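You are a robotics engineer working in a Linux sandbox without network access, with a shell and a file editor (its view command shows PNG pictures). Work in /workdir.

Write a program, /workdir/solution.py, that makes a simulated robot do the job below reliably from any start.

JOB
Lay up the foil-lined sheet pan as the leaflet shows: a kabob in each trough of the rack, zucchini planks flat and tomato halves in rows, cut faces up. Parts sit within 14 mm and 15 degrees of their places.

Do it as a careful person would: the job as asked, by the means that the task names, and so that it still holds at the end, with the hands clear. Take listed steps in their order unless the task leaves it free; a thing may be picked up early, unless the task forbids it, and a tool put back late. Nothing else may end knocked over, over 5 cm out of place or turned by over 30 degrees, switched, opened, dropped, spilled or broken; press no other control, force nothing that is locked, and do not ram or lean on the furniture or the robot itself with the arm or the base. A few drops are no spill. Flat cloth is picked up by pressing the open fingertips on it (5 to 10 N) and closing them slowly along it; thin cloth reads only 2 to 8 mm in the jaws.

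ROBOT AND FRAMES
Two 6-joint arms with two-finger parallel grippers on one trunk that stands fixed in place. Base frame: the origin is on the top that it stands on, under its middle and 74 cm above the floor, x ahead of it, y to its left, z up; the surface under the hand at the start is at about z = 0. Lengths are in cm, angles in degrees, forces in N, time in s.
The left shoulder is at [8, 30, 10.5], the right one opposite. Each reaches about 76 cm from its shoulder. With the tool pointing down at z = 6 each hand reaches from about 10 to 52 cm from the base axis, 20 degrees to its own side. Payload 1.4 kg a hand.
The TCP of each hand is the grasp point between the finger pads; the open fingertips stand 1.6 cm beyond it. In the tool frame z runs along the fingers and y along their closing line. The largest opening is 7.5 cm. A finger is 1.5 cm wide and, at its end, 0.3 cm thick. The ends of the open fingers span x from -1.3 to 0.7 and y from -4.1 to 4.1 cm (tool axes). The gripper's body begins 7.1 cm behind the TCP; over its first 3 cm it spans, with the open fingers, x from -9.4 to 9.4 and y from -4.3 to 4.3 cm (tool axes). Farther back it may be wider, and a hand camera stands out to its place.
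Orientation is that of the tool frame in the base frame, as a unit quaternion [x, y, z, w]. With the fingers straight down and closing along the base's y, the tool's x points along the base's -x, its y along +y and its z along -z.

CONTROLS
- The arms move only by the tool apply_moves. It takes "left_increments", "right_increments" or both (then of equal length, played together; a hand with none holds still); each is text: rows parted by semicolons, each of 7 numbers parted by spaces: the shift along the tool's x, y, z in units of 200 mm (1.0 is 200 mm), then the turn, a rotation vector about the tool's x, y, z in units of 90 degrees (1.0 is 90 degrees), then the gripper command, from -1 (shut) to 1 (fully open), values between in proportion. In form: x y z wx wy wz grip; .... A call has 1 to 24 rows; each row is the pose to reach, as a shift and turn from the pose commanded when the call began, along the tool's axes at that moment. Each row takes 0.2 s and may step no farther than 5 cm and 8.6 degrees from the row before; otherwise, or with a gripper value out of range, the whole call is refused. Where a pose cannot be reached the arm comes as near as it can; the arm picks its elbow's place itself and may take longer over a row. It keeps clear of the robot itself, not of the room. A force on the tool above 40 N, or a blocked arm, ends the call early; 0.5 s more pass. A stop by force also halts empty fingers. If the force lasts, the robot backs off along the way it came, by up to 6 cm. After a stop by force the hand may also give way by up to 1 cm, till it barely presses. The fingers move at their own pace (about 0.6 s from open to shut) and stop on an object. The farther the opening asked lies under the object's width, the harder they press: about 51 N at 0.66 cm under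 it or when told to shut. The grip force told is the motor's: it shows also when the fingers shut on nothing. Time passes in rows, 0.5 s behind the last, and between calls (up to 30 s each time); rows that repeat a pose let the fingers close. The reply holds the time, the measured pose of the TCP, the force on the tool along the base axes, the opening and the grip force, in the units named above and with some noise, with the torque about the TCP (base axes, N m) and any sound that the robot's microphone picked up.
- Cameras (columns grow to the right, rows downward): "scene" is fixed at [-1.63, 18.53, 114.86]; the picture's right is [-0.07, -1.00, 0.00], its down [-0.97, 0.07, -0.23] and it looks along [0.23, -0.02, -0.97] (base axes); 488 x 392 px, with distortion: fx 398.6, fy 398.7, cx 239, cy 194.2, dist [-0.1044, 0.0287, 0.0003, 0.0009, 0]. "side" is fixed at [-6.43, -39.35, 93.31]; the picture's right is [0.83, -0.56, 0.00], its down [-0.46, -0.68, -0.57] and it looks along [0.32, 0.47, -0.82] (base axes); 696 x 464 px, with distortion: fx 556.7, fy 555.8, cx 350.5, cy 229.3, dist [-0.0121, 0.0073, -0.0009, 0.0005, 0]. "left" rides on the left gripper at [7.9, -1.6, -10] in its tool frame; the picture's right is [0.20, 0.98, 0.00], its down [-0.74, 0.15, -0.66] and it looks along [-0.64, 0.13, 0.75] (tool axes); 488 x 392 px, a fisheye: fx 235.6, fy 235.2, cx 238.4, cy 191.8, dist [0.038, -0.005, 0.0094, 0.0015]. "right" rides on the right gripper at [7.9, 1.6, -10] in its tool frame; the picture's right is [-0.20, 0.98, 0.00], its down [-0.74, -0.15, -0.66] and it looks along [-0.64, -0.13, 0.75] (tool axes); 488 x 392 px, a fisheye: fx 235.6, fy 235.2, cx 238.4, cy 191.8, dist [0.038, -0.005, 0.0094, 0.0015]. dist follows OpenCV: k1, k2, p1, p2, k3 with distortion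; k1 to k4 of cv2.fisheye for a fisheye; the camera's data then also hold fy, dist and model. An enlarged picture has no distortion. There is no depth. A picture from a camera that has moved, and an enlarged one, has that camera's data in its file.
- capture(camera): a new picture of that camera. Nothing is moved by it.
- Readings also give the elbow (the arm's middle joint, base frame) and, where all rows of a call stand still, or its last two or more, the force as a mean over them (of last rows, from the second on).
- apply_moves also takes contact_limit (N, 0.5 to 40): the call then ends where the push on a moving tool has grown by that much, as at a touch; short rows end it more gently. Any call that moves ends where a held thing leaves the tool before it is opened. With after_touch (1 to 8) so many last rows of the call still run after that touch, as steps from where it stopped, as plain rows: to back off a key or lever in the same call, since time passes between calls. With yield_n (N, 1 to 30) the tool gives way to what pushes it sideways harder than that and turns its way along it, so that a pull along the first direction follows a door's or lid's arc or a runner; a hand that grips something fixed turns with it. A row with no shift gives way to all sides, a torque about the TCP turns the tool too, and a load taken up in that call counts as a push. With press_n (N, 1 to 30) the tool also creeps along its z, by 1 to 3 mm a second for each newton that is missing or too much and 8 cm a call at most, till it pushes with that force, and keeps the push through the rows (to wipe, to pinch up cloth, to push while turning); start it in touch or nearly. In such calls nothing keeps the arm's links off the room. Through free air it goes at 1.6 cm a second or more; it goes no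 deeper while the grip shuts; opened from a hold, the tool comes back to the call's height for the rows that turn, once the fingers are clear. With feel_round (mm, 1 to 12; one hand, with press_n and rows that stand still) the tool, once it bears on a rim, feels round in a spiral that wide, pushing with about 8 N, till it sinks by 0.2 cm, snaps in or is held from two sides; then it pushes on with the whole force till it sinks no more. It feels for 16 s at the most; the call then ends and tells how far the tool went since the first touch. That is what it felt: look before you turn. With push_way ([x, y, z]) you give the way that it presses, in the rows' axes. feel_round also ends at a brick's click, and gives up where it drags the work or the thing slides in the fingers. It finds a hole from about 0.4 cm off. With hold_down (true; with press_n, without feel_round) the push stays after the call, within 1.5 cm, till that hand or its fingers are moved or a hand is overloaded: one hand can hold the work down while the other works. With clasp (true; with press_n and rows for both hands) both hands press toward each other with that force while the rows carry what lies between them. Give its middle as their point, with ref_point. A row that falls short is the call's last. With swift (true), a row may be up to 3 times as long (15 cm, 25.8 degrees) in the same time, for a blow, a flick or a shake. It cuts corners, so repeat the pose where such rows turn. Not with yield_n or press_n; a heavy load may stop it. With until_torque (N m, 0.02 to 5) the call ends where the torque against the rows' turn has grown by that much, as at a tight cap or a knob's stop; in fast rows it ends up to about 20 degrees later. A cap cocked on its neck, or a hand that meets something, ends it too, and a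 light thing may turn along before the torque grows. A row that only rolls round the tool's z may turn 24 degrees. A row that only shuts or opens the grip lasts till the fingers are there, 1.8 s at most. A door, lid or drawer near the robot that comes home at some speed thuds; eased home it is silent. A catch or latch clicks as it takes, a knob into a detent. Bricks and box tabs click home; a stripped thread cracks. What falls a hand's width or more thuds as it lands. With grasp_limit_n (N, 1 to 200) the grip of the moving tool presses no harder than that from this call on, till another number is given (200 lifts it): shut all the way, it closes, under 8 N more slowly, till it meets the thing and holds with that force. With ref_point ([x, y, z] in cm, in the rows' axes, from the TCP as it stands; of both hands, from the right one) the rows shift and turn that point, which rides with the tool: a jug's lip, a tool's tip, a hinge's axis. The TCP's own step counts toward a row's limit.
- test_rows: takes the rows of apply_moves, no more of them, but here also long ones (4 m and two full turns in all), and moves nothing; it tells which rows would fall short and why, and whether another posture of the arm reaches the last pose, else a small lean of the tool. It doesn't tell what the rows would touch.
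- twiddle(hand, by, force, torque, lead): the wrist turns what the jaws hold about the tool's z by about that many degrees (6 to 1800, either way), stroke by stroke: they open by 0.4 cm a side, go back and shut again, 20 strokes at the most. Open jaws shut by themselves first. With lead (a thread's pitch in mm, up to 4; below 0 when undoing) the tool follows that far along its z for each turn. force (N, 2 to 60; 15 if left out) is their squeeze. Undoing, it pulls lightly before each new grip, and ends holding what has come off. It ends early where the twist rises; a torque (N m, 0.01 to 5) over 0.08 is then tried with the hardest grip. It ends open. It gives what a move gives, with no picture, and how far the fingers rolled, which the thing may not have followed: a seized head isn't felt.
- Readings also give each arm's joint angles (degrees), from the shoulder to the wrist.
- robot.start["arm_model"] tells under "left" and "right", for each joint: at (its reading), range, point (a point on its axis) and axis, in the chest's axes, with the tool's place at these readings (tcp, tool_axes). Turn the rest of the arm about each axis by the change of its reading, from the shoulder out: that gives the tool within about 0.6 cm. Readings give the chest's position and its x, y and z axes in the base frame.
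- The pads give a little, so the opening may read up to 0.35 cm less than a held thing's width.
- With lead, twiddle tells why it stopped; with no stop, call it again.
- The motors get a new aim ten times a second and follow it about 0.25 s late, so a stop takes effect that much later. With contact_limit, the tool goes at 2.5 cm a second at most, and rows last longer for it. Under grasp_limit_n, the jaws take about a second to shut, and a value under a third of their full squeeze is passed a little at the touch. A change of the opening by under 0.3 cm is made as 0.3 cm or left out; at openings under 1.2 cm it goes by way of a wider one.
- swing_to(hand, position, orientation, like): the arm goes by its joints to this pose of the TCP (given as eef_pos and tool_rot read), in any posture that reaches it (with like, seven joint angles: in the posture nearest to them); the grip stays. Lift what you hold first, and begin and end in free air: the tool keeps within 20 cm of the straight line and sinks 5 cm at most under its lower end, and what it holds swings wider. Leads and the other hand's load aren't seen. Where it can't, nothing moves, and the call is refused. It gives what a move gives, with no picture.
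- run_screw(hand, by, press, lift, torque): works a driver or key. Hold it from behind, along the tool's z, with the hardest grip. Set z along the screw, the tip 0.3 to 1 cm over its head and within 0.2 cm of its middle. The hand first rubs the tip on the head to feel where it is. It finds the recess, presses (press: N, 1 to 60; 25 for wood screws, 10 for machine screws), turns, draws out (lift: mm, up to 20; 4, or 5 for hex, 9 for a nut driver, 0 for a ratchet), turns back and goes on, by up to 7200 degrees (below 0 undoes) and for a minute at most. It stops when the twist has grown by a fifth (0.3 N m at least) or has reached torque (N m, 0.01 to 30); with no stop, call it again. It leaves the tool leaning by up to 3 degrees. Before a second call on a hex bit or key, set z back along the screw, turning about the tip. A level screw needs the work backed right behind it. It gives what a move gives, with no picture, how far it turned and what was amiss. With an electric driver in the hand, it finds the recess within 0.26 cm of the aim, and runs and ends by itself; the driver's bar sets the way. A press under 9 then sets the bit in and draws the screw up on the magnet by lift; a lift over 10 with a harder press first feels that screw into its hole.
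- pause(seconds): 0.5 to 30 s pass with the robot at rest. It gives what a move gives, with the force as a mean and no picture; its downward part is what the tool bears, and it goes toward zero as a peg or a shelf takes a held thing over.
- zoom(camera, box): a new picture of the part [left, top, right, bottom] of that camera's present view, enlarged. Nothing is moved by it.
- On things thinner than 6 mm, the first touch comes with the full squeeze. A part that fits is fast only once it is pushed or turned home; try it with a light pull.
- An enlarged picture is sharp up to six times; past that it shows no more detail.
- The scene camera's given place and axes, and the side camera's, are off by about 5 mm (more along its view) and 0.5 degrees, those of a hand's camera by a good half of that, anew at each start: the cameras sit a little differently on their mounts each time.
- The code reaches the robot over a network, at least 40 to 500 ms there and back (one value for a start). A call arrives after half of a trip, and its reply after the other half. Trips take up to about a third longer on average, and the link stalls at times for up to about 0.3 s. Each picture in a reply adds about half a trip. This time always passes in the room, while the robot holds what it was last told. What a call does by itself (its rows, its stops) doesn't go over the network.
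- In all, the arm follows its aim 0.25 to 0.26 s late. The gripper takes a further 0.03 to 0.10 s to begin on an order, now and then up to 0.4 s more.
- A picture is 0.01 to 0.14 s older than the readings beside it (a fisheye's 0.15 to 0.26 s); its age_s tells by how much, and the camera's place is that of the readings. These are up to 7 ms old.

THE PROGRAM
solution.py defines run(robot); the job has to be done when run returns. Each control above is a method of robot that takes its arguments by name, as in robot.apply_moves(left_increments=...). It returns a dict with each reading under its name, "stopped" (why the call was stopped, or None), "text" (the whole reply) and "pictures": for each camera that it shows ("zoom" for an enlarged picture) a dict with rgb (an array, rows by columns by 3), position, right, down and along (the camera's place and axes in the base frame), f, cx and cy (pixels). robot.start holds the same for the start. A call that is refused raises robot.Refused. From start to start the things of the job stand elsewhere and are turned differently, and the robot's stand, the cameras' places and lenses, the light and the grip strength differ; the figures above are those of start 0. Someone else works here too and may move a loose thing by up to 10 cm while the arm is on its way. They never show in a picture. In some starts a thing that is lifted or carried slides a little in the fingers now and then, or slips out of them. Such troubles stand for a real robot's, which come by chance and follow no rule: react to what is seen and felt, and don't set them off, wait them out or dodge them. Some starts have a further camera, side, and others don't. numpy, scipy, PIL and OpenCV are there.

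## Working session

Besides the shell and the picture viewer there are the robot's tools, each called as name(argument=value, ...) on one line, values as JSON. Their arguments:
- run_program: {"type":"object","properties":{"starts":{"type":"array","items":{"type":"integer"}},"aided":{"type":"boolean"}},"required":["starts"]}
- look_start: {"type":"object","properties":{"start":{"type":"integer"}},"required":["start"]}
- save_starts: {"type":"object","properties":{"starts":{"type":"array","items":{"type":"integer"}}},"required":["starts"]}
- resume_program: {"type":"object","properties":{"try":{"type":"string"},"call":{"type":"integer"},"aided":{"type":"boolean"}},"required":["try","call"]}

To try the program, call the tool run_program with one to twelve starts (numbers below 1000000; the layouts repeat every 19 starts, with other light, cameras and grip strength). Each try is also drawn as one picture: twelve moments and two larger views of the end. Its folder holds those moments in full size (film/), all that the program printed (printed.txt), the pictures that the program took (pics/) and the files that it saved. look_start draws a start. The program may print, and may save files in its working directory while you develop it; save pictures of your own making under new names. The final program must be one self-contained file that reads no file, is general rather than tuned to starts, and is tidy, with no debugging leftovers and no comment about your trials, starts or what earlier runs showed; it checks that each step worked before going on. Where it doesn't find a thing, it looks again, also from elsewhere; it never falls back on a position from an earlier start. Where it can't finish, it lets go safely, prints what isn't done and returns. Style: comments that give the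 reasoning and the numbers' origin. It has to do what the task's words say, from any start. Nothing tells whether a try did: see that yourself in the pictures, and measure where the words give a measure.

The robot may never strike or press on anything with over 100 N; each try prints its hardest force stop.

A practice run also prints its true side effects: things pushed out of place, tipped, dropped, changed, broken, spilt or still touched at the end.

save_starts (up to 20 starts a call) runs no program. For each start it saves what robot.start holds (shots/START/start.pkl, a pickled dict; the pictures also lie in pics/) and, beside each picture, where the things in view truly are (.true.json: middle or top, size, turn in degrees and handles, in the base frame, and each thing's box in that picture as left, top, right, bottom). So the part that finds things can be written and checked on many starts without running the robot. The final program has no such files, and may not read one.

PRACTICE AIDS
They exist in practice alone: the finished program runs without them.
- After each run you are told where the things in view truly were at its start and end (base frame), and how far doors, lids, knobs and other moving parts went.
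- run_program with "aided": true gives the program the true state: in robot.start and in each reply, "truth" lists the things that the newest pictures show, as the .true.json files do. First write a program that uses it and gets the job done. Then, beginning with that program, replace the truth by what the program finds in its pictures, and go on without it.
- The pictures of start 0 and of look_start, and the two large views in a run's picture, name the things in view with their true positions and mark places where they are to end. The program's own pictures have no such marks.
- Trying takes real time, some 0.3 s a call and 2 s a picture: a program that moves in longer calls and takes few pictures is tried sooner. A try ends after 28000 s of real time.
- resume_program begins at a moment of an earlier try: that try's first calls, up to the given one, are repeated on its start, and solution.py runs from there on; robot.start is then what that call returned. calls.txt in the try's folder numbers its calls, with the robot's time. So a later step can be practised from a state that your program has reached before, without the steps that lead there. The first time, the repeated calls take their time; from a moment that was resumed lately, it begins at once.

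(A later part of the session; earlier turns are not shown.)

View /workdir/runs/070_start1442/film.png

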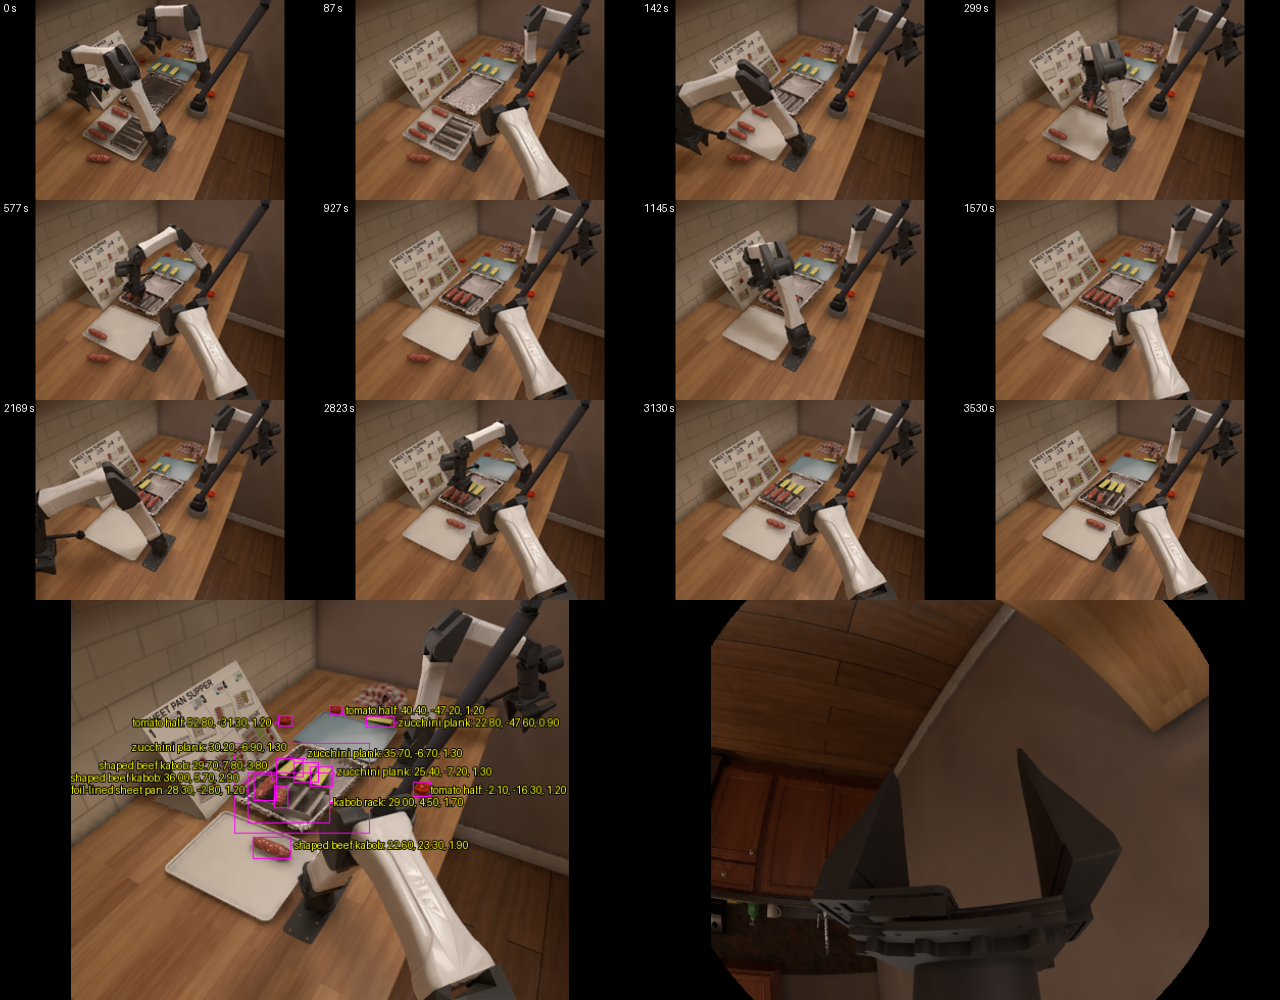

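```bash
cd /workdir && wc -l src/*.py && cat src/p4*.py
```

```text
   63 src/p0_base.py
  120 src/p1_things.py
  212 src/p2_view.py
  259 src/p3_survey.py
  294 src/p4_arm.py
  343 src/p5_plan.py
  477 src/p6_job.py
 1768 total

# ---------------------------------------------------------------- the arms

# Measures of an arm, from robot.start["arm_model"]: the foot's axis, the links from the shoulder
# out, the TCP's offset from the roll axis, and the elbow's reading when the arm is straight.
FOOT_AXIS = {'left': np.array([6., 30., 10.5]), 'right': np.array([6., -30., 10.5])}
SHOULDER, UPPER, FORE, WRIST, HAND, TCP_OFFSET, STRAIGHT = 2., 26.4, 25.22, 7.39, 16.65, 4.39, 13.77
DOWN = np.diag([-1., 1., -1.])
OPEN, TIP = 7.5, 1.6
MIDDLE = np.array([35., 10., 0.])       # of the work, roughly


def tool_axes(yaw, tilt=0, lean=0):
    """The tool pointing down, its camera behind it as seen along yaw. Tilt swings the fingers
    forward, lean swings them to the side."""
    return about(2, yaw) @ about(0, lean) @ about(1, -tilt) @ DOWN


def tool_angles(R):
    yaw, lean, tilt = Rotation.from_matrix(R @ DOWN).as_euler('ZXY', degrees=True)
    return yaw, -tilt, lean


def posture(side, p, R):
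    """For a tool pose: the six joint angles, and a point on each joint's axis with its direction.

    A pose that is too far away gives the straight arm.
    """
    wrist = p - HAND * R[:, 2] - TCP_OFFSET * R[:, 0]
    x, y, z = wrist - FOOT_AXIS[side]
    azimuth = heading((x, y))
    plane = about(2, azimuth)
    local = plane.T @ R
    pitch = np.arctan2(local[0, 2], local[2, 2]) % (2 * np.pi)
    r, h = np.hypot(x, y) - SHOULDER - WRIST * np.sin(pitch), z - WRIST * np.cos(pitch)
    bend = np.arccos(np.clip((r * r + h * h - UPPER ** 2 - FORE ** 2) / (2 * UPPER * FORE), -1, 1))
    lift = np.arctan2(r, h) - np.arctan2(FORE * np.sin(bend), UPPER + FORE * np.cos(bend))
    level = np.array([np.cos(pitch), 0, -np.sin(pitch)])
    roll = np.arctan2(level @ local[:, 1], level @ local[:, 0])
    angles = np.degrees([lift, bend, pitch - lift - bend, np.arcsin(np.clip(local[1, 2], -1, 1)), roll])
    a = np.array([np.pi / 2, lift, lift + bend, pitch - np.pi / 2])
    links = np.c_[np.sin(a), np.zeros(4), np.cos(a)] @ plane.T
    points = FOOT_AXIS[side] + np.cumsum(links[:3] * [[SHOULDER], [UPPER], [FORE]], 0)
    return (np.r_[azimuth, angles + [0, STRAIGHT, -STRAIGHT, 0, 0]],
            np.vstack([FOOT_AXIS[side], points, wrist, wrist]),
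            np.array([UP, plane[:, 1], plane[:, 1], plane[:, 1], links[3], R[:, 2]]))


# The joints' ranges less about 4 degrees; the elbow also keeps from straightening.
JOINT_LOW, JOINT_HIGH = np.array([-144, -80, 21, -85, -82, -114]), np.array([144, 112, 168, 85, 82, 114])


def error_basis(side, p, R):
    """How the tool's true pose departs from its reading, per unit of each likely cause.

    The causes: an offset at each joint, a sag at four of them in step with the hand's weight, a
    shift of the camera on its mount, and a shift and turn of the scene camera's frame.
    """
    _, points, axes = posture(side, p, R)
    joints = np.c_[np.cross(axes, p - points), axes]
    weight = (np.cross(p - 12 * R[:, 2] - 4 * R[:, 0] - points, -UP) * axes).sum(1) / 30
    frame = np.c_[np.cross(np.eye(3), p - MIDDLE), np.eye(3)]
    return np.vstack([joints, (joints * weight[:, None])[1:5], np.c_[R.T, np.zeros((3, 3))], np.eye(6)[:3], frame]).T


def cause_sizes(eye):
    """How large each cause is apt to be. The scene camera's aim is off by about 0.4 degrees each
    way, which shifts the counter the more, the farther and flatter it is seen."""
    shift = np.radians(.4) * norm(eye - MIDDLE) ** 2 / eye[2]
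    return np.r_[np.radians([1, 1, 1, 2, 2, 2, .7, .7, .7, .7]), .3, .3, .3, shift, shift, .3, np.radians([.3, .3, .5])]


UNEXPLAINED = spread(.17, .6)       # what those causes leave over from one posture to the next


def grip_for(opening):
    return float(np.clip(2 * opening / OPEN - 1, -1, 1))


def finger_points(opening):
    """Points on both fingers (tool axes). Each level: z, x from and to, thickness."""
    levels = ((1.6, -.2, .7, .33), (.8, -.9, .7, .46), (0, -1.6, .7, .6), (-1.1, -2.4, .7, .85),
              (-2.5, -3.1, .7, 1.4), (-3.9, -3.7, .8, 1.9), (-5.3, -4.8, .9, 2.5))
    return np.array([[x, s * (opening / 2 + y), z] for z, low, high, thick in levels
                     for x in np.linspace(low, high, 4) for y in (0, thick) for s in (1, -1)])


# The gripper's body, its camera and the wrist's motors (tool axes).
BODY = np.vstack([grid((-9.4, -7, -4.4, -2, .7), (-4.4, -2.2, 0, 2.2, 4.4), (-6.6, -10)),
                  grid((3.5, 6.5, 9.4), (-3.4, 0, 3.4), (-8.3, -12)),
                  grid((-8.4, -4.4, -.4), (-4, 0, 4), (-14, -18))])


def pose_point(p, R):
    """A pose as a point in a space where 3 cm, or 20 degrees, make one unit."""
    return np.r_[p / 3, R.ravel() * 2]


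class Stopped(Exception):
    """A move ended early: the hand met something, or lost what it held."""


class Hand:
    """One arm. Poses given to it and told by it are true ones, not readings."""

    def __init__(self, robot, side):
        self.robot, self.side = robot, side
        self.grip = 1.
        self.take(robot.start)
        sizes = cause_sizes(np.array(robot.start['pictures']['scene']['position']))
        self.information, self.evidence, self.causes = np.diag(sizes ** -2), np.zeros(len(sizes)), np.zeros(len(sizes))
        self.last_look = self.p, self.R, np.zeros(6)
        self.finger_shifts = []
        self.failures = np.zeros((0, 12))               # see pose_point

    def take(self, reply):
        self.p = np.array(reply[self.side + '_eef_pos'], float)
        self.R = Rotation.from_quat(reply[self.side + '_tool_rot']).as_matrix()
        self.width, self.force = reply[self.side + '_grip_width'], reply[self.side + '_gripper_force']
        self.reply = reply                                                                     #D

    def error(self, p, R):
        """True pose less reading. Near the last look, what that look left unexplained counts too."""
        seen_p, seen_R, rest = self.last_look
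        near = np.exp(-(norm(p - seen_p) / 15) ** 2 - ((R - seen_R) ** 2).sum() / .8)
        return error_basis(self.side, p, R) @ self.causes + near * rest

    def finger_shift(self):
        """Where the fingers are from where the camera's given mount would have them."""
        return np.median(self.finger_shifts, 0) if self.finger_shifts else np.zeros(3)

    def pose(self):
        error = self.error(self.p, self.R)
        R = turn(error[3:]) @ self.R
        return self.p + error[:3] + R @ self.finger_shift(), R

    def reading_for(self, p, R, rounds=2):
        p = p - R @ self.finger_shift()
        read_p, read_R = p, R
        for _ in range(rounds):
            error = self.error(read_p, read_R)
            read_p, read_R = p - error[:3], turn(-error[3:]) @ R
        return read_p, read_R

    def strain(self, p, R):
        """A cost for coming near the joints' limits; infinite if the pose is out of reach."""
        angles = posture(self.side, *self.reading_for(p, R, 1))[0]
        room = np.minimum(angles - JOINT_LOW, JOINT_HIGH - angles)
        return np.inf if room.min() < 0 else (np.maximum(1 - room / [10, 10, 25, 6, 10, 10], 0) ** 2).sum()

    def distrust(self, p, R):
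        self.failures = np.vstack([self.failures, pose_point(p, R)])

    def doubt(self, p, R):
        """A cost for being like the poses that failed, or that the robot would not go to."""
        return 1.5 * np.exp(-norm(self.failures - pose_point(p, R)) ** 2).sum()

    def station(self, azimuth, radius, z, tilt, yaw=0):
        """A pose by its place round the arm's foot; angles count outwards. The tool tilts away
        from the foot, since upright at such heights the wrist would be near its limit."""
        sign = 1 if self.side == 'left' else -1
        return (np.r_[FOOT_AXIS[self.side][:2] + radius * about(2, sign * azimuth)[:2, 0], z],
                about(2, sign * azimuth) @ about(1, -tilt) @ tool_axes(sign * yaw))

    def rows(self, readings, grip):
        rows, swing = [], np.zeros(3)
        for p, R in readings:
            short = turn_vector(self.R.T @ R)
            long = short * (1 - 2 * np.pi / (norm(short) + 1e-9))       # the same turn, the other way round
            swing = min(short, long, key=lambda way: norm(way - swing))
            rows.append((*((p - self.p) @ self.R / 20), *(swing / (np.pi / 2)), grip))
        return {self.side + '_increments': '; '.join(' '.join(f'{value:.5f}' for value in row) for row in rows)}

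    def would_reach(self, poses, opening):
        """Whether the robot, which keeps a margin from itself, would go through all the poses."""
        try:
            reply = self.robot.test_rows(**self.rows([self.reading_for(*pose) for pose in poses], grip_for(opening)))
        except self.robot.Refused:
            return False
        return not any('short' in key for key in reply)

    def send(self, readings, **options):
        try:
            reply = self.robot.apply_moves(**self.rows(readings, self.grip), **options)
        except self.robot.Refused as refusal:
            raise Stopped(f'a move was refused ({refusal})') from refusal
        self.take(reply)
        if reply['stopped']:
            raise Stopped(str(reply['stopped']).split('): ', 1)[-1].split(';')[0])

    def follow(self, poses, step=3.5, **options):
        """Moves through the poses, `step` cm or 1.8 times as many degrees a row.

        Rows count from the last command, which the soft arm misses by a little. Counting them
        from the reading instead carries that miss over, so that it cancels.
        """
        goals = [self.reading_for(p, R) for p, R in poses]
        while goals:
            readings, (p, R) = [], (self.p, self.R)
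            while goals and len(readings) < 23:
                shift, swing = goals[0][0] - p, turn_vector(R.T @ goals[0][1])
                count = np.ceil(max(norm(shift) / step, np.degrees(norm(swing)) / (1.8 * step), 1e-6))
                p, R = p + shift / count, R @ turn(swing / count)
                readings.append((p, R))
                if count == 1:
                    goals.pop(0)
            self.send(readings + readings[-1:], **options)

    def arrive(self, p, R, within, step=3.5, **options):
        """Moves straight to the pose, and again while the joints' friction leaves it short."""
        for _ in range(3):
            self.follow([(p, R)], step, **options)
            if norm(self.pose()[0] - p) < within:
                return
        if norm(self.pose()[0] - p) > .6:
            raise Stopped('the arm cannot get there')

    def jaws(self, opening, limit=200):
        """Sets the opening and the most force, and waits for the fingers, which at times start late."""
        self.grip = grip_for(opening)
        with contextlib.suppress(Stopped):              # a soft thing that gives way may be told as lost
            self.send([(self.p, self.R)], grasp_limit_n=limit)
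        if abs(self.width - opening) > .15:
            self.take(self.robot.pause(seconds=.6))

    def creep(self, width):
        """Closes on a soft thing of about that width, with 2 to 6 N.

        A force limit is passed too far at the touch for that, and jaws that stall above the asked
        opening press on hard. So they go by their least step: 0.21 cm is made as 0.3, which
        leaves them just under what is asked and adds about 4 N on a tomato.
        """
        self.jaws(width + .3)
        self.jaws(width - .02)
        for enough in (2.5, .9, .9, .9):
            if self.force < enough:
                self.jaws(self.width - .21)

    def holds(self):
        """Whether the jaws press on something; empty, they read under 0.6 N."""
        for _ in range(2):
            if self.force > .9:
                return True
            self.take(self.robot.pause(seconds=.5))
        return self.force > .9

    def picture(self):
        """The hand camera's view in the tool's own frame, with the gripper masked out."""
        view = View(self.robot.capture(camera=self.side)['pictures'][self.side])
        view = view.placed((view.P - self.p) @ self.R, self.R.T @ view.R)
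        if self.grip == 1 and len(self.finger_shifts) < 9:
            self.finger_shifts.append(best_fit(view, [Thing('fingers', np.zeros(3), np.eye(3))],
                                               np.zeros(3), spread(.3, .2), 4)[0][:3])
        fingers = finger_points(self.width) + self.finger_shift()
        rows, columns = np.indices(view.free.shape)
        hidden = (view.paint(fingers[::2]) | view.paint(fingers[1::2])
                  | view.paint(grid((.8, -5), np.linspace(-5, 5, 5), (-5.6, -13)))
                  | (np.hypot(rows - view.c[1], columns - view.c[0]) > 272))       # the lens's dark corners
        view.free = 1 - cv2.dilate(hidden, np.ones((3, 3), np.uint8)).astype(np.float32)
        return view

    def in_room(self, view):
        """A view from picture(), placed where the camera is believed to be."""
        p, R = self.pose()
        return view.placed(p + R @ (view.P - self.finger_shift()), R @ view.R)

    def locate(self, view, things):
        """Corrects the hand's pose by where it sees the things, and learns from the correction."""
        basis = error_basis(self.side, self.p, self.R)
        cov = basis @ np.linalg.solve(self.information, basis.T) + UNEXPLAINED
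        self.last_look = self.p, self.R, np.zeros(6)
        expected, p = basis @ self.causes, self.pose()[0]
        view = self.in_room(view)
        near = [thing for thing in things if norm(thing.p - view.P) < 48 and thing.kind != 'leaflet'
                and view.support(thing)[1] > .08]
        if not near:
            return False
        motion, seen, score = best_fit(view, near, p, cov, 12 if cov[:3, :3].trace() > .5 else 4)
        if score < 25:                                  # a true fit scores 50 or so; is the hand farther off?
            wide = best_fit(view, near, p, cov + spread(.6, 1.5), 12)
            log('  wide', wide[0] * [1, 1, 1, 57, 57, 57], wide[2], 'against', score)          #D
            if wide[2] > score + 10:
                (motion, seen, score), cov = wide, cov + spread(.6, 1.5)
        dbg_locate(self, view, near, motion, p, score, cov)                                    #D
        if score < 4:                                   # about a dozen outline points that agree
            return False
        # Things that seem moved one way mean a hand that is off the other way.
        blur = np.linalg.inv(np.eye(6) + seen @ UNEXPLAINED)
        self.information += basis.T @ blur @ seen @ basis
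        self.evidence += basis.T @ blur @ (seen @ expected - (seen + np.linalg.inv(cov)) @ motion)
        self.causes = np.linalg.solve(self.information, self.evidence)
        self.last_look = self.p, self.R, expected - motion - basis @ self.causes
        return True
```

```bash
cd /workdir && cat src/p6*.py
```

```text
# ---------------------------------------------------------------- the job

# Places in the pan's frame (x away from the robot, y to the left), measured off the leaflet's
# drawing "from above". The kabobs' places are the rack's troughs.
PLACES = {'rack': [(0, 8.5)],
          'plank': [(x, -3.65) for x in (7.4, 2.47, -2.47, -7.4)],
          'tomato': [(x, -11.8) for x in (6.5, 0, -6.5)]}
COUNT = {'rack': 1, 'kabob': 4, 'plank': 4, 'tomato': 3}
# The grip's least opening and its force (N). Food dents from 7 N, and the jaws pass a low limit
# at the touch; an opening 0.6 cm under the width bounds that, and still lets a loss be felt.
SQUEEZE = {'rack': (2.6, 30), 'kabob': (2.5, 5), 'plank': (3.1, 5)}
TOUCH = 8           # N; well above what the joints' friction shows in a slow move
# Where the arms wait (see Hand.station). Stretched backwards, the right one as far as the wall lets
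# it, they hide next to nothing even from a scene camera that stands far to one side.
WAITING = {'left': (138, 48, 13, 33), 'right': (140, 35, 13, 25)}
OTHER_PARKS = ((20, 36, 13, 12), (65, 18, 13, 4))       # for looking again: ahead, and spread to the sides
ROUNDS = 60         # twelve moves do the job; the rest is for relays and mishaps


class Job:
    def __init__(self, robot):
        self.robot = robot
        self.hands = [Hand(robot, side) for side in ('left', 'right')]
        self.scene = View(robot.start['pictures']['scene'])
        self.things, self.towel = [], np.zeros((0, 3))
        self.expected = []                              # the things as they were before this survey
        self.moves = collections.Counter()              # made so far for each step
        self.failed = []                                # where the things lay whose moves went wrong
        self.refuted = np.zeros((0, 3))                 # where a close look did not find the thing
        self.close_view = None                          # that look, if it ended the last move
        self.hindered = None                            # the thing for which the last move made room

    def all(self, kind):
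        return [thing for thing in self.things if thing.kind == kind]

    def last(self, kind):
        return [thing for thing in self.expected if thing.kind == kind]

    def others(self, thing):
        return [other for other in self.things if other is not thing]

    def relief(self, without=None):
        return Relief(self.others(without), self.towel)

    def failed_before(self, thing):
        return any(norm(spot - thing.p) < 2 for spot in self.failed)

    # ---- looking

    def zoom(self, centre, half):
        """An enlarged scene picture of the counter round the centre."""
        uv = self.scene.project(np.c_[grid((-1, 1), (-1, 1)) * half + centre, np.full(4, 2.)])
        frame = np.array(self.scene.free.shape[::-1])
        size = frame * min((np.ptp(uv, axis=0) / frame).max(), 1)
        corner = np.clip((uv.min(0) + uv.max(0) - size) / 2, 0, frame - size)
        box = [int(value) for value in (*corner, *(corner + size))]
        return View(self.robot.zoom(camera='scene', box=box)['pictures']['zoom'])

    def overview(self, park=None):
        self.park_both(park)
        return [self.zoom((x, y), (24, 28)) for x in (14, 52) for y in (-36, 6, 48)]

    def survey(self):
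        """Finds everything afresh."""
        views = self.overview()
        self.expected, self.things = self.things, []
        self.towel = self.note(views)
        if self.close_view is not None:
            self.note([self.close_view])
            self.close_view = None

    def credible(self, thing):
        """Food rates 0.6 to 0.9, less if it is partly hidden or glares. The towel's red checks rate
        up to 0.3 from afar and 0.5 from near by."""
        if (norm(np.vstack([self.towel, self.refuted])[:, :2] - thing.p[:2]) < 2).any():
            return thing.quality > .6
        expected = any(norm(other.p - thing.p) < 1.2 for other in self.last(thing.kind))
        return thing.quality > (.25 if expected else .4)

    def note(self, views):
        """Adds what the views show and is not known yet. Returns the points that the towel covers."""
        if not self.all('pan'):
            self.things = find_trays(views)
            for old, new in zip(self.last('pan'), self.all('pan')):
                motion = np.r_[new.p - old.p, turn_vector(new.R @ old.R.T)]        # a moved pan takes its load along
                self.expected = [thing.moved(motion, old.p) if old.covers(thing.p) else thing
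                                 for thing in self.expected]
            # A shelf may hide the leaflet from the scene camera; it is then kept as a hand saw it.
            in_sight = [card for pan in self.all('pan') for card in find_leaflet(views, pan, .8)]
            self.things += in_sight or self.last('leaflet')
        for expected in [] if self.all('rack') else self.last('rack') + [None]:
            # A close picture of where the rack should be, or else of wherever it seems to be.
            rough = expected or find_rack(views, self.things, Chart(.2, (0, -24), (64, 76)), range(0, 180, 3))[0]
            close = self.zoom(rough.p[:2], (15, 15))
            rack, match = find_rack([close], self.things, Chart(.08, rough.p[:2] - 16, rough.p[:2] + 16),
                                    rough.yaw + np.arange(-4, 4.1, .8), expected)
            dbg_rack(self, close, rack, match, self.things)                                    #D
            if match > (1.4 if expected else 1.1):
                self.things.append(rack)
                break
        known = [thing for thing in self.things if thing.kind in FOOD]
        food, towel = find_food(views, self.things, self.credible)
        for thing in food:
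            # Off the pan, a thing may have been half hidden and misjudged; a much better sighting wins.
            rivals = [other for other in known if other.covers(thing.p) or thing.covers(other.p)]
            if all(thing.quality > other.quality + .2 and not any(pan.covers(other.p) for pan in self.all('pan'))
                   for other in rivals):
                self.things = [other for other in self.things if other not in rivals] + [thing]
        dbg_survey(self, views)                                                                #D
        return towel

    def pan_moved(self):
        """Whether the scene camera shows the pan elsewhere now. An arm may hide a good part of it."""
        pan = self.all('pan')[0]
        found = find_trays([self.zoom(pan.p[:2], (24, 28))])
        log('  pan check', [np.round(thing.p - pan.p, 1) for thing in found if thing.kind == 'pan'])  #D
        return any(thing.kind == 'pan' and norm(thing.p - pan.p) > .8 for thing in found)

    def other_views(self):
        """Views from elsewhere: with the arms parked differently, then from each hand all round it."""
        for park in OTHER_PARKS:
            yield self.overview(park)
        for hand, other in (self.hands, self.hands[::-1]):
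            self.park(other)
            for azimuth, (radius, yaw) in itertools.product((-70, -25, 20, 65), ((20, -80), (30, 0))):
                if self.look_from(hand, *hand.station(azimuth, radius, 18, 20, yaw)):
                    view = hand.picture()
                    hand.locate(view, self.things)
                    yield [hand.in_room(view)]

    def search(self, kind):
        """Yields at once, and then, with the arms parked, whenever looking on brings up more of the kind."""
        yield
        log('SEARCH', kind)                                                                    #D
        for views in self.other_views():
            before = set(self.all(kind))
            self.note(views)
            if set(self.all(kind)) - before:
                self.park_both()
                yield
        self.park_both()

    # ---- moving

    def travel(self, hand, p, R, relief, load=None):
        """Through the air to the pose; with a load it goes slowly."""
        poses = route(hand, hand.pose(), (p, R), relief, hand.width, load)
        if poses is None:
            raise Stopped('there is no clear way')
        hand.follow(poses[1:-1:2] + poses[-1:] if load is None else poses, 3.8 if load is None else 2.2)

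    def look_from(self, hand, p, R):
        """Takes the empty hand there, if it can."""
        relief = self.relief()
        if relief.body_room(hand.side, p, R).min() < 1:
            return False
        try:
            self.travel(hand, p, R, relief)
        except Stopped:
            return False
        return True

    def park(self, hand, park=None):
        """Takes the hand out of the scene camera's way. If that fails, it only hides a little more."""
        station = hand.station(*(park or WAITING[hand.side]))
        with contextlib.suppress(Stopped):
            if norm(hand.pose()[0] - station[0]) > 3 and not self.look_from(hand, *station):
                p, R = hand.pose()                      # from a tight spot, the way out is backwards
                hand.follow([(p + back(R, 4), R)], 1.)
                self.travel(hand, *station, self.relief())
            if hand.grip < 1:
                hand.jaws(OPEN)                         # after a grip, the jaws are exact again only from here

    def park_both(self, park=None):
        for hand in self.hands:
            self.park(hand, park)

    def calibrate(self):
        """Each hand looks at its platter and the pan from a few sides, to learn the arm's errors."""
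        pan, views = self.all('pan')[0], []
        for hand in self.hands:
            foot = FOOT_AXIS[hand.side]
            platter = min(self.all('platter') or [pan], key=lambda thing: norm(thing.p - foot))
            between = (platter.p + pan.p) / 2
            for centre, yaw, tilt in ((platter.p, 0, 0), (platter.p, 70, 10), (between, 0, 20), (between, -70, 0)):
                away = (centre - foot)[:2]
                p = np.r_[foot[:2] + away * np.clip(norm(away), 24, 38) / norm(away), 10]
                if self.look_from(hand, p, tool_axes(heading(away) + yaw, tilt)):
                    view = hand.picture()
                    hand.locate(view, self.things)
                    views.append(hand.in_room(view))
            self.park(hand)
        if not self.all('leaflet'):
            self.things += find_leaflet(views, pan, .5)

    def approach(self, thing, grasp):
        """Brings the hand to 0.7 cm short of the grasp. Returns the thing and the grasp's pose as
        the hand's camera has corrected them."""
        hand, kind = grasp.hand, thing.kind
        hand.jaws(grasp.opening)
        self.travel(hand, grasp.p + back(grasp.R, HOVER), grasp.R, self.relief())
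        view = hand.picture()
        hand.locate(view, self.things)
        view = hand.in_room(view)
        slack = spread([.2, .2, .1], [1, 1, 1.5]) if kind == 'rack' else spread([.5, .5, .15], [1.5, 1.5, 5])
        if thing.R[2, 2] < .9999:                       # on an edge, its height and tilt are only guessed
            slack = slack + spread([0, 0, .25], [3, 3, 0])
        motion = best_fit(view, [thing], thing.p, slack, 4)[0]
        seen = thing.moved(motion, thing.p)
        support = view.support(seen)[0]
        dbg_seen(hand, view, seen, motion, support)                                            #D
        # A long thing keeps half of its outline when it is shifted lengthwise. What was surveyed
        # here twice is just hard to see.
        if support < (.32 if self.failed_before(thing) else .5):
            self.close_view = view
            if support < .2:
                self.refuted = np.vstack([self.refuted, thing.p])
            raise Stopped('it is not where it was seen')
        swing = about(2, 0 if kind == 'tomato' else np.degrees(motion[5]))
        p, R = seen.p + swing @ (grasp.p - thing.p), swing @ grasp.R
        hand.arrive(p + back(R, HOVER - 1), R, .2, 1.5)
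        hand.arrive(p + back(R, .7), R, .2, 1., contact_limit=TOUCH)
        dbg_force(hand, p + back(R, .7))                                                       #D
        return seen, p, R

    def nudge(self, plan):
        """Pushes the thing along with the fingertips. Should it jam, they stop before they dent it."""
        hand = plan.take.hand
        _, p, R = self.approach(plan.thing, plan.take)
        hand.arrive(p, R, .12, .5, contact_limit=TOUCH)
        dbg_force(hand, p)                                                                     #D
        hand.follow([(p + plan.put.p - plan.take.p, R)], .3, contact_limit=5)
        dbg_force(hand, plan.put.p)                                                            #D
        hand.distrust(plan.take.p, plan.take.R)         # if it did not help, another push is tried next
        self.things = self.others(plan.thing) + [plan.place]
        self.let_go(hand)

    def take(self, thing, grasp):
        """Picks the thing up. Returns its pose in the tool's frame."""
        hand, kind = grasp.hand, thing.kind
        seen, p, R = self.approach(thing, grasp)
        hand.arrive(p, R, .12, .5, contact_limit=TOUCH)
        dbg_force(hand, p)                                                                     #D
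        if kind == 'tomato':
            hand.creep(GRIPS[kind][0])
        else:
            hand.jaws(*SQUEEZE[kind])
        log('shut', hand.width, hand.force)                                                    #D
        if not hand.holds():
            raise Stopped('the jaws closed on nothing')
        p, R = hand.pose()
        held = seen.moved(np.r_[np.zeros(5), np.radians(grasp.skew)], p + R[:, 2]).seen_from(p, R)
        held.p[1] = -grasp.style.across                 # the jaws centre it
        hand.follow([(p + LIFT * UP, R), (p + LIFT * UP + back(R, HOVER - LIFT), R)], 1.)
        return self.inspect(hand, held)[0]

    def inspect(self, hand, held):
        """How the thing lies in the fingers now, and the view with the thing masked out."""
        if not hand.holds():
            raise Stopped('it slipped out of the fingers')
        view = hand.picture()
        guess, pads = Thing(held.kind, held.p + hand.finger_shift(), held.R), hand.finger_shift() + [0, 0, .7]
        slack = spread([.3, .15, .2], [3, 3, 1]) if held.kind == 'rack' else spread([.5, .12, .3], [5, 8, 3])
        motion = best_fit(view, [guess], pads, slack, 6)[0]
        seen = guess.moved(motion, pads)
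        support = view.support(seen)[0]
        dbg_seen(hand, view, seen, motion, support)                                            #D
        if support > .4:
            held = Thing(held.kind, seen.p - hand.finger_shift(), seen.R)
        return held, view.masked(seen.hull())

    def put(self, thing, held, grasp, place):
        """Carries the held thing to the place and lets it go there."""
        hand, relief = grasp.hand, self.relief(thing)
        p, R = release_pose(held, grasp, place, relief)
        self.travel(hand, p + HOVER * UP, R, relief, held)
        if not self.failed_before(thing) and self.pan_moved():
            raise Stopped('the pan has been moved')
        held, view = self.inspect(hand, held)
        hand.locate(view, self.others(thing))
        p, R = release_pose(held, grasp, place, relief)
        hand.arrive(p + (HOVER - .5) * UP, R, .2, 1.5)
        hand.arrive(p + .7 * UP, R, .2, 1., contact_limit=TOUCH)
        dbg_force(hand, p + .7 * UP)                                                           #D
        with contextlib.suppress(Stopped):              # a touch this low is the seat itself
            hand.arrive(p, R, .12, .5, contact_limit=TOUCH)
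        dbg_force(hand, p)                                                                     #D
        self.things = self.others(thing) + [place]
        self.let_go(hand)

    def let_go(self, hand):
        """Opens just enough not to touch the neighbours, and draws back along the fingers."""
        hand.jaws(hand.width + .7)
        log('opened', hand.width)                                                              #D
        p, R = hand.pose()
        hand.follow([(p + back(R, max(7 - p[2], 1)), R)], 1.2)

    def carry_out(self, plan):
        """Makes the move. After a mishap the hand ends empty and clear, ready for a new survey."""
        hand, held = plan.take.hand, None
        try:
            if plan.take.style is None:
                return self.nudge(plan)
            held = self.take(plan.thing, plan.take)
            self.put(plan.thing, held, plan.put, plan.place)
        except Stopped as reason:
            print(f'The {plan.thing.kind} needs another try: {reason}.')
            self.failed.append(plan.thing.p)
            hand.distrust(plan.take.p, plan.take.R)
            if held is not None and hand.holds():
                hand.distrust(plan.put.p, plan.put.R)
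                with contextlib.suppress(Stopped):      # back where it came from
                    return self.put(plan.thing, held, plan.take, plan.thing)
            with contextlib.suppress(Stopped):
                if hand.holds():                        # or at least down onto whatever is below
                    p, R = hand.pose()
                    hand.follow([(np.r_[p[:2], plan.take.p[2]], R)], .5, contact_limit=4)
            with contextlib.suppress(Stopped):
                self.let_go(hand)

    # ---- deciding

    def places(self, kind):
        pan = self.all('pan')[0]
        if kind == 'kabob':
            rack = self.all('rack')[0]
            spots = sorted((rack.p + y * rack.R[:, 1] for y in ROWS), key=lambda p: -p[0])
            return [rest([pan, rack], kind, p[:2], rack.yaw) for p in spots]
        return [rest([pan], kind, (pan.p + pan.R @ [x, y, 0])[:2], pan.yaw + 90) for x, y in PLACES[kind]]

    def state(self, kind):
        """The step's empty places, far ones first, and its things that are not in place.

        While a step is in hand, its things must lie well within the 1.4 cm and 15 degrees that
        are allowed. Later on, or after some tries, only what is near those limits is mended.
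        """
        gone_on = any(self.moves[later] for later in STEPS[STEPS.index(kind) + 1:])
        fussy = self.moves[kind] < COUNT[kind] + 5 and not gone_on
        shift, degrees = ((.6, 3) if fussy else (1.1, 6)) if kind == 'rack' else ((.8, 9) if fussy else (1.15, 12))

        def fits(thing, place):
            return (norm((thing.p - place.p)[:2]) < shift
                    and (kind == 'tomato' or abs(wrap(thing.yaw - place.yaw, 180)) < degrees))

        places, things = self.places(kind), self.all(kind)
        return ([place for place in places if not any(fits(thing, place) for thing in things)],
                [thing for thing in things if not any(fits(thing, place) for place in places)])

    def lost(self, kind, places):
        """Whether a thing that lay on one of the places is nowhere to be seen now. Glare may hide
        it, so it has to be found before anything is put there."""
        gone = [old for old in self.last(kind) if all(norm(old.p - new.p) > 2 for new in self.all(kind))]
        return len(self.all(kind)) < COUNT[kind] and any(crowding(gone, place, 0) for place in places)

    def ways(self, plan):
        """A few poses of the move's way to the thing, and of its way on; None where there is no clear one."""
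        hand, take, put = plan.take.hand, plan.take, plan.put
        above = take.p + back(take.R, HOVER), take.R
        there = route(hand, hand.pose(), above, self.relief(), take.opening)
        onward = there and route(hand, above, (put.p + HOVER * UP, put.R), self.relief(plan.thing), take.opening,
                                 plan.thing.seen_from(take.p, take.R))
        # A little lower than planned, since the close look will still shift the grasp.
        return (there and [*thinned(there, 10), (take.p - .3 * UP, take.R)],
                onward and [above, *thinned(onward, 10), (put.p, put.R)])

    def choose(self, make_plans, *arguments):
        """The best plan that has a clear way and that the robot would follow, or else nearly.

        A grasp that fails these tests is dearer from then on, so planning anew brings up other ones.
        """
        nearly = None
        for _ in range(30):
            options = cheapest_first(make_plans(*arguments))[:6]
            if not options:
                break
            for plan in options:
                hand, opening = plan.take.hand, plan.take.opening + .8
                there, onward = self.ways(plan)
                if onward and hand.would_reach(there + onward, opening):
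                    return plan
                faulty = plan.put if there and hand.would_reach(there, opening) else plan.take
                log('  doubtful', plan.thing.p, np.array(plan.take.style), np.array(tool_angles(faulty.R)), faulty is plan.put, plan.cost, bool(there), bool(onward))  #D
                hand.distrust(faulty.p, faulty.R)
                if onward:
                    nearly = nearly or plan
                    break
        return nearly

    def deliveries(self, loose, empty):
        """Plans that bring a loose thing towards an empty place."""
        for thing in loose:
            things = self.others(thing)
            free = [place for place in empty if not crowding(things, place, .2)]
            if free and not (thing.kind == 'rack' and crowding(things, thing, .1)):
                # Filling from the far side, the hand never has to pass over what it has laid.
                place = min(free, key=lambda place: norm(place.p - thing.p))
                place = place if norm(place.p - thing.p) < 4 else free[0]
                ground = self.hands, things, self.relief(thing), thing
                options = plans(*ground, place)[:12]
                # A thin plank slips from an awkward grip. A kabob is easier to hold, and rolls when pushed.
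                pushable = thing.kind == 'plank' or thing.kind == 'kabob' and (self.failed_before(thing) or not options)
                if pushable and all(plan.take.cost > 2 for plan in options):
                    options += nudges(*ground)
                for plan in options:
                    yield plan._replace(cost=plan.cost + norm(thing.p - place.p) / 10)

    def removals(self, hindrances, spots, margin):
        """Plans that put one of the hindrances aside, clear of the spots."""
        for thing in hindrances:
            yield from plans(self.hands, self.others(thing), self.relief(thing), thing, None,
                             lambda aside: not crowding(spots, aside, margin + 1))[:4]

    def plan_step(self, empty, loose):
        """The next move of a step: a thing to an empty place, or else a hindrance out of its way."""
        plan = self.choose(self.deliveries, loose, empty)
        for margin, thing in itertools.product((.2, 1.5, 4., 12.), loose):
            if plan is not None:
                break
            spots = [thing] + empty
            near = {other for spot in spots for other in crowding(self.others(thing), spot, margin)
                    if other.kind in FOOD}
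            cleared = copy.copy(self)
            cleared.things = [other for other in self.things if other not in near]
            if near and cleared.choose(cleared.deliveries, [thing], empty):
                self.hindered = thing
                plan = self.choose(self.removals, near, spots, margin)
        return plan

    def next_move(self):
        """The next move in the leaflet's order. None if all is done, or nothing more can be."""
        hindered, self.hindered = self.hindered, None
        if hindered is not None and self.all('rack'):   # it goes first, or its hindrance would come back
            empty, loose = self.state(hindered.kind)
            loose = [thing for thing in loose if norm(thing.p - hindered.p) < 3]
            if empty and loose:
                return self.plan_step(empty, loose)
        for kind in STEPS:
            for _ in self.search(kind):
                empty, loose = self.state(kind)
                if not empty:
                    break
                plan = None if self.lost(kind, empty) else self.plan_step(empty, loose)
                if plan is not None:
                    self.moves[kind] += 1
                    return plan
            else:
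                return None
        return None

    def work(self):
        for number in range(ROUNDS + 1):
            self.survey()
            if not any(self.all('pan') for _ in self.search('pan')):
                return print('The pan is not to be seen.')
            if number == 0:
                self.calibrate()
                continue
            plan = self.next_move() if number < ROUNDS else None
            if plan is None:
                return
            log('MOVE', plan.thing.kind, plan.thing.p, plan.thing.yaw, '->', plan.place.p, plan.take.hand.side, np.array(plan.take.style), 'lean', tool_angles(plan.take.R)[2], 'skew', plan.take.skew, plan.take.opening, plan.take.cost, plan.put.cost)  #D
            self.carry_out(plan)

    def report(self):
        ready = self.all('pan') and self.all('rack')
        lacking = {kind: len(self.state(kind)[0]) if ready else COUNT[kind] for kind in STEPS}
        if any(lacking.values()):
            print('Not in place: ' + ', '.join(f'{count} x {kind}' for kind, count in lacking.items() if count))
        else:
            print('The pan is laid up as the leaflet shows.')


def run(robot):
    job = Job(robot)
    job.work()
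    job.report()
```

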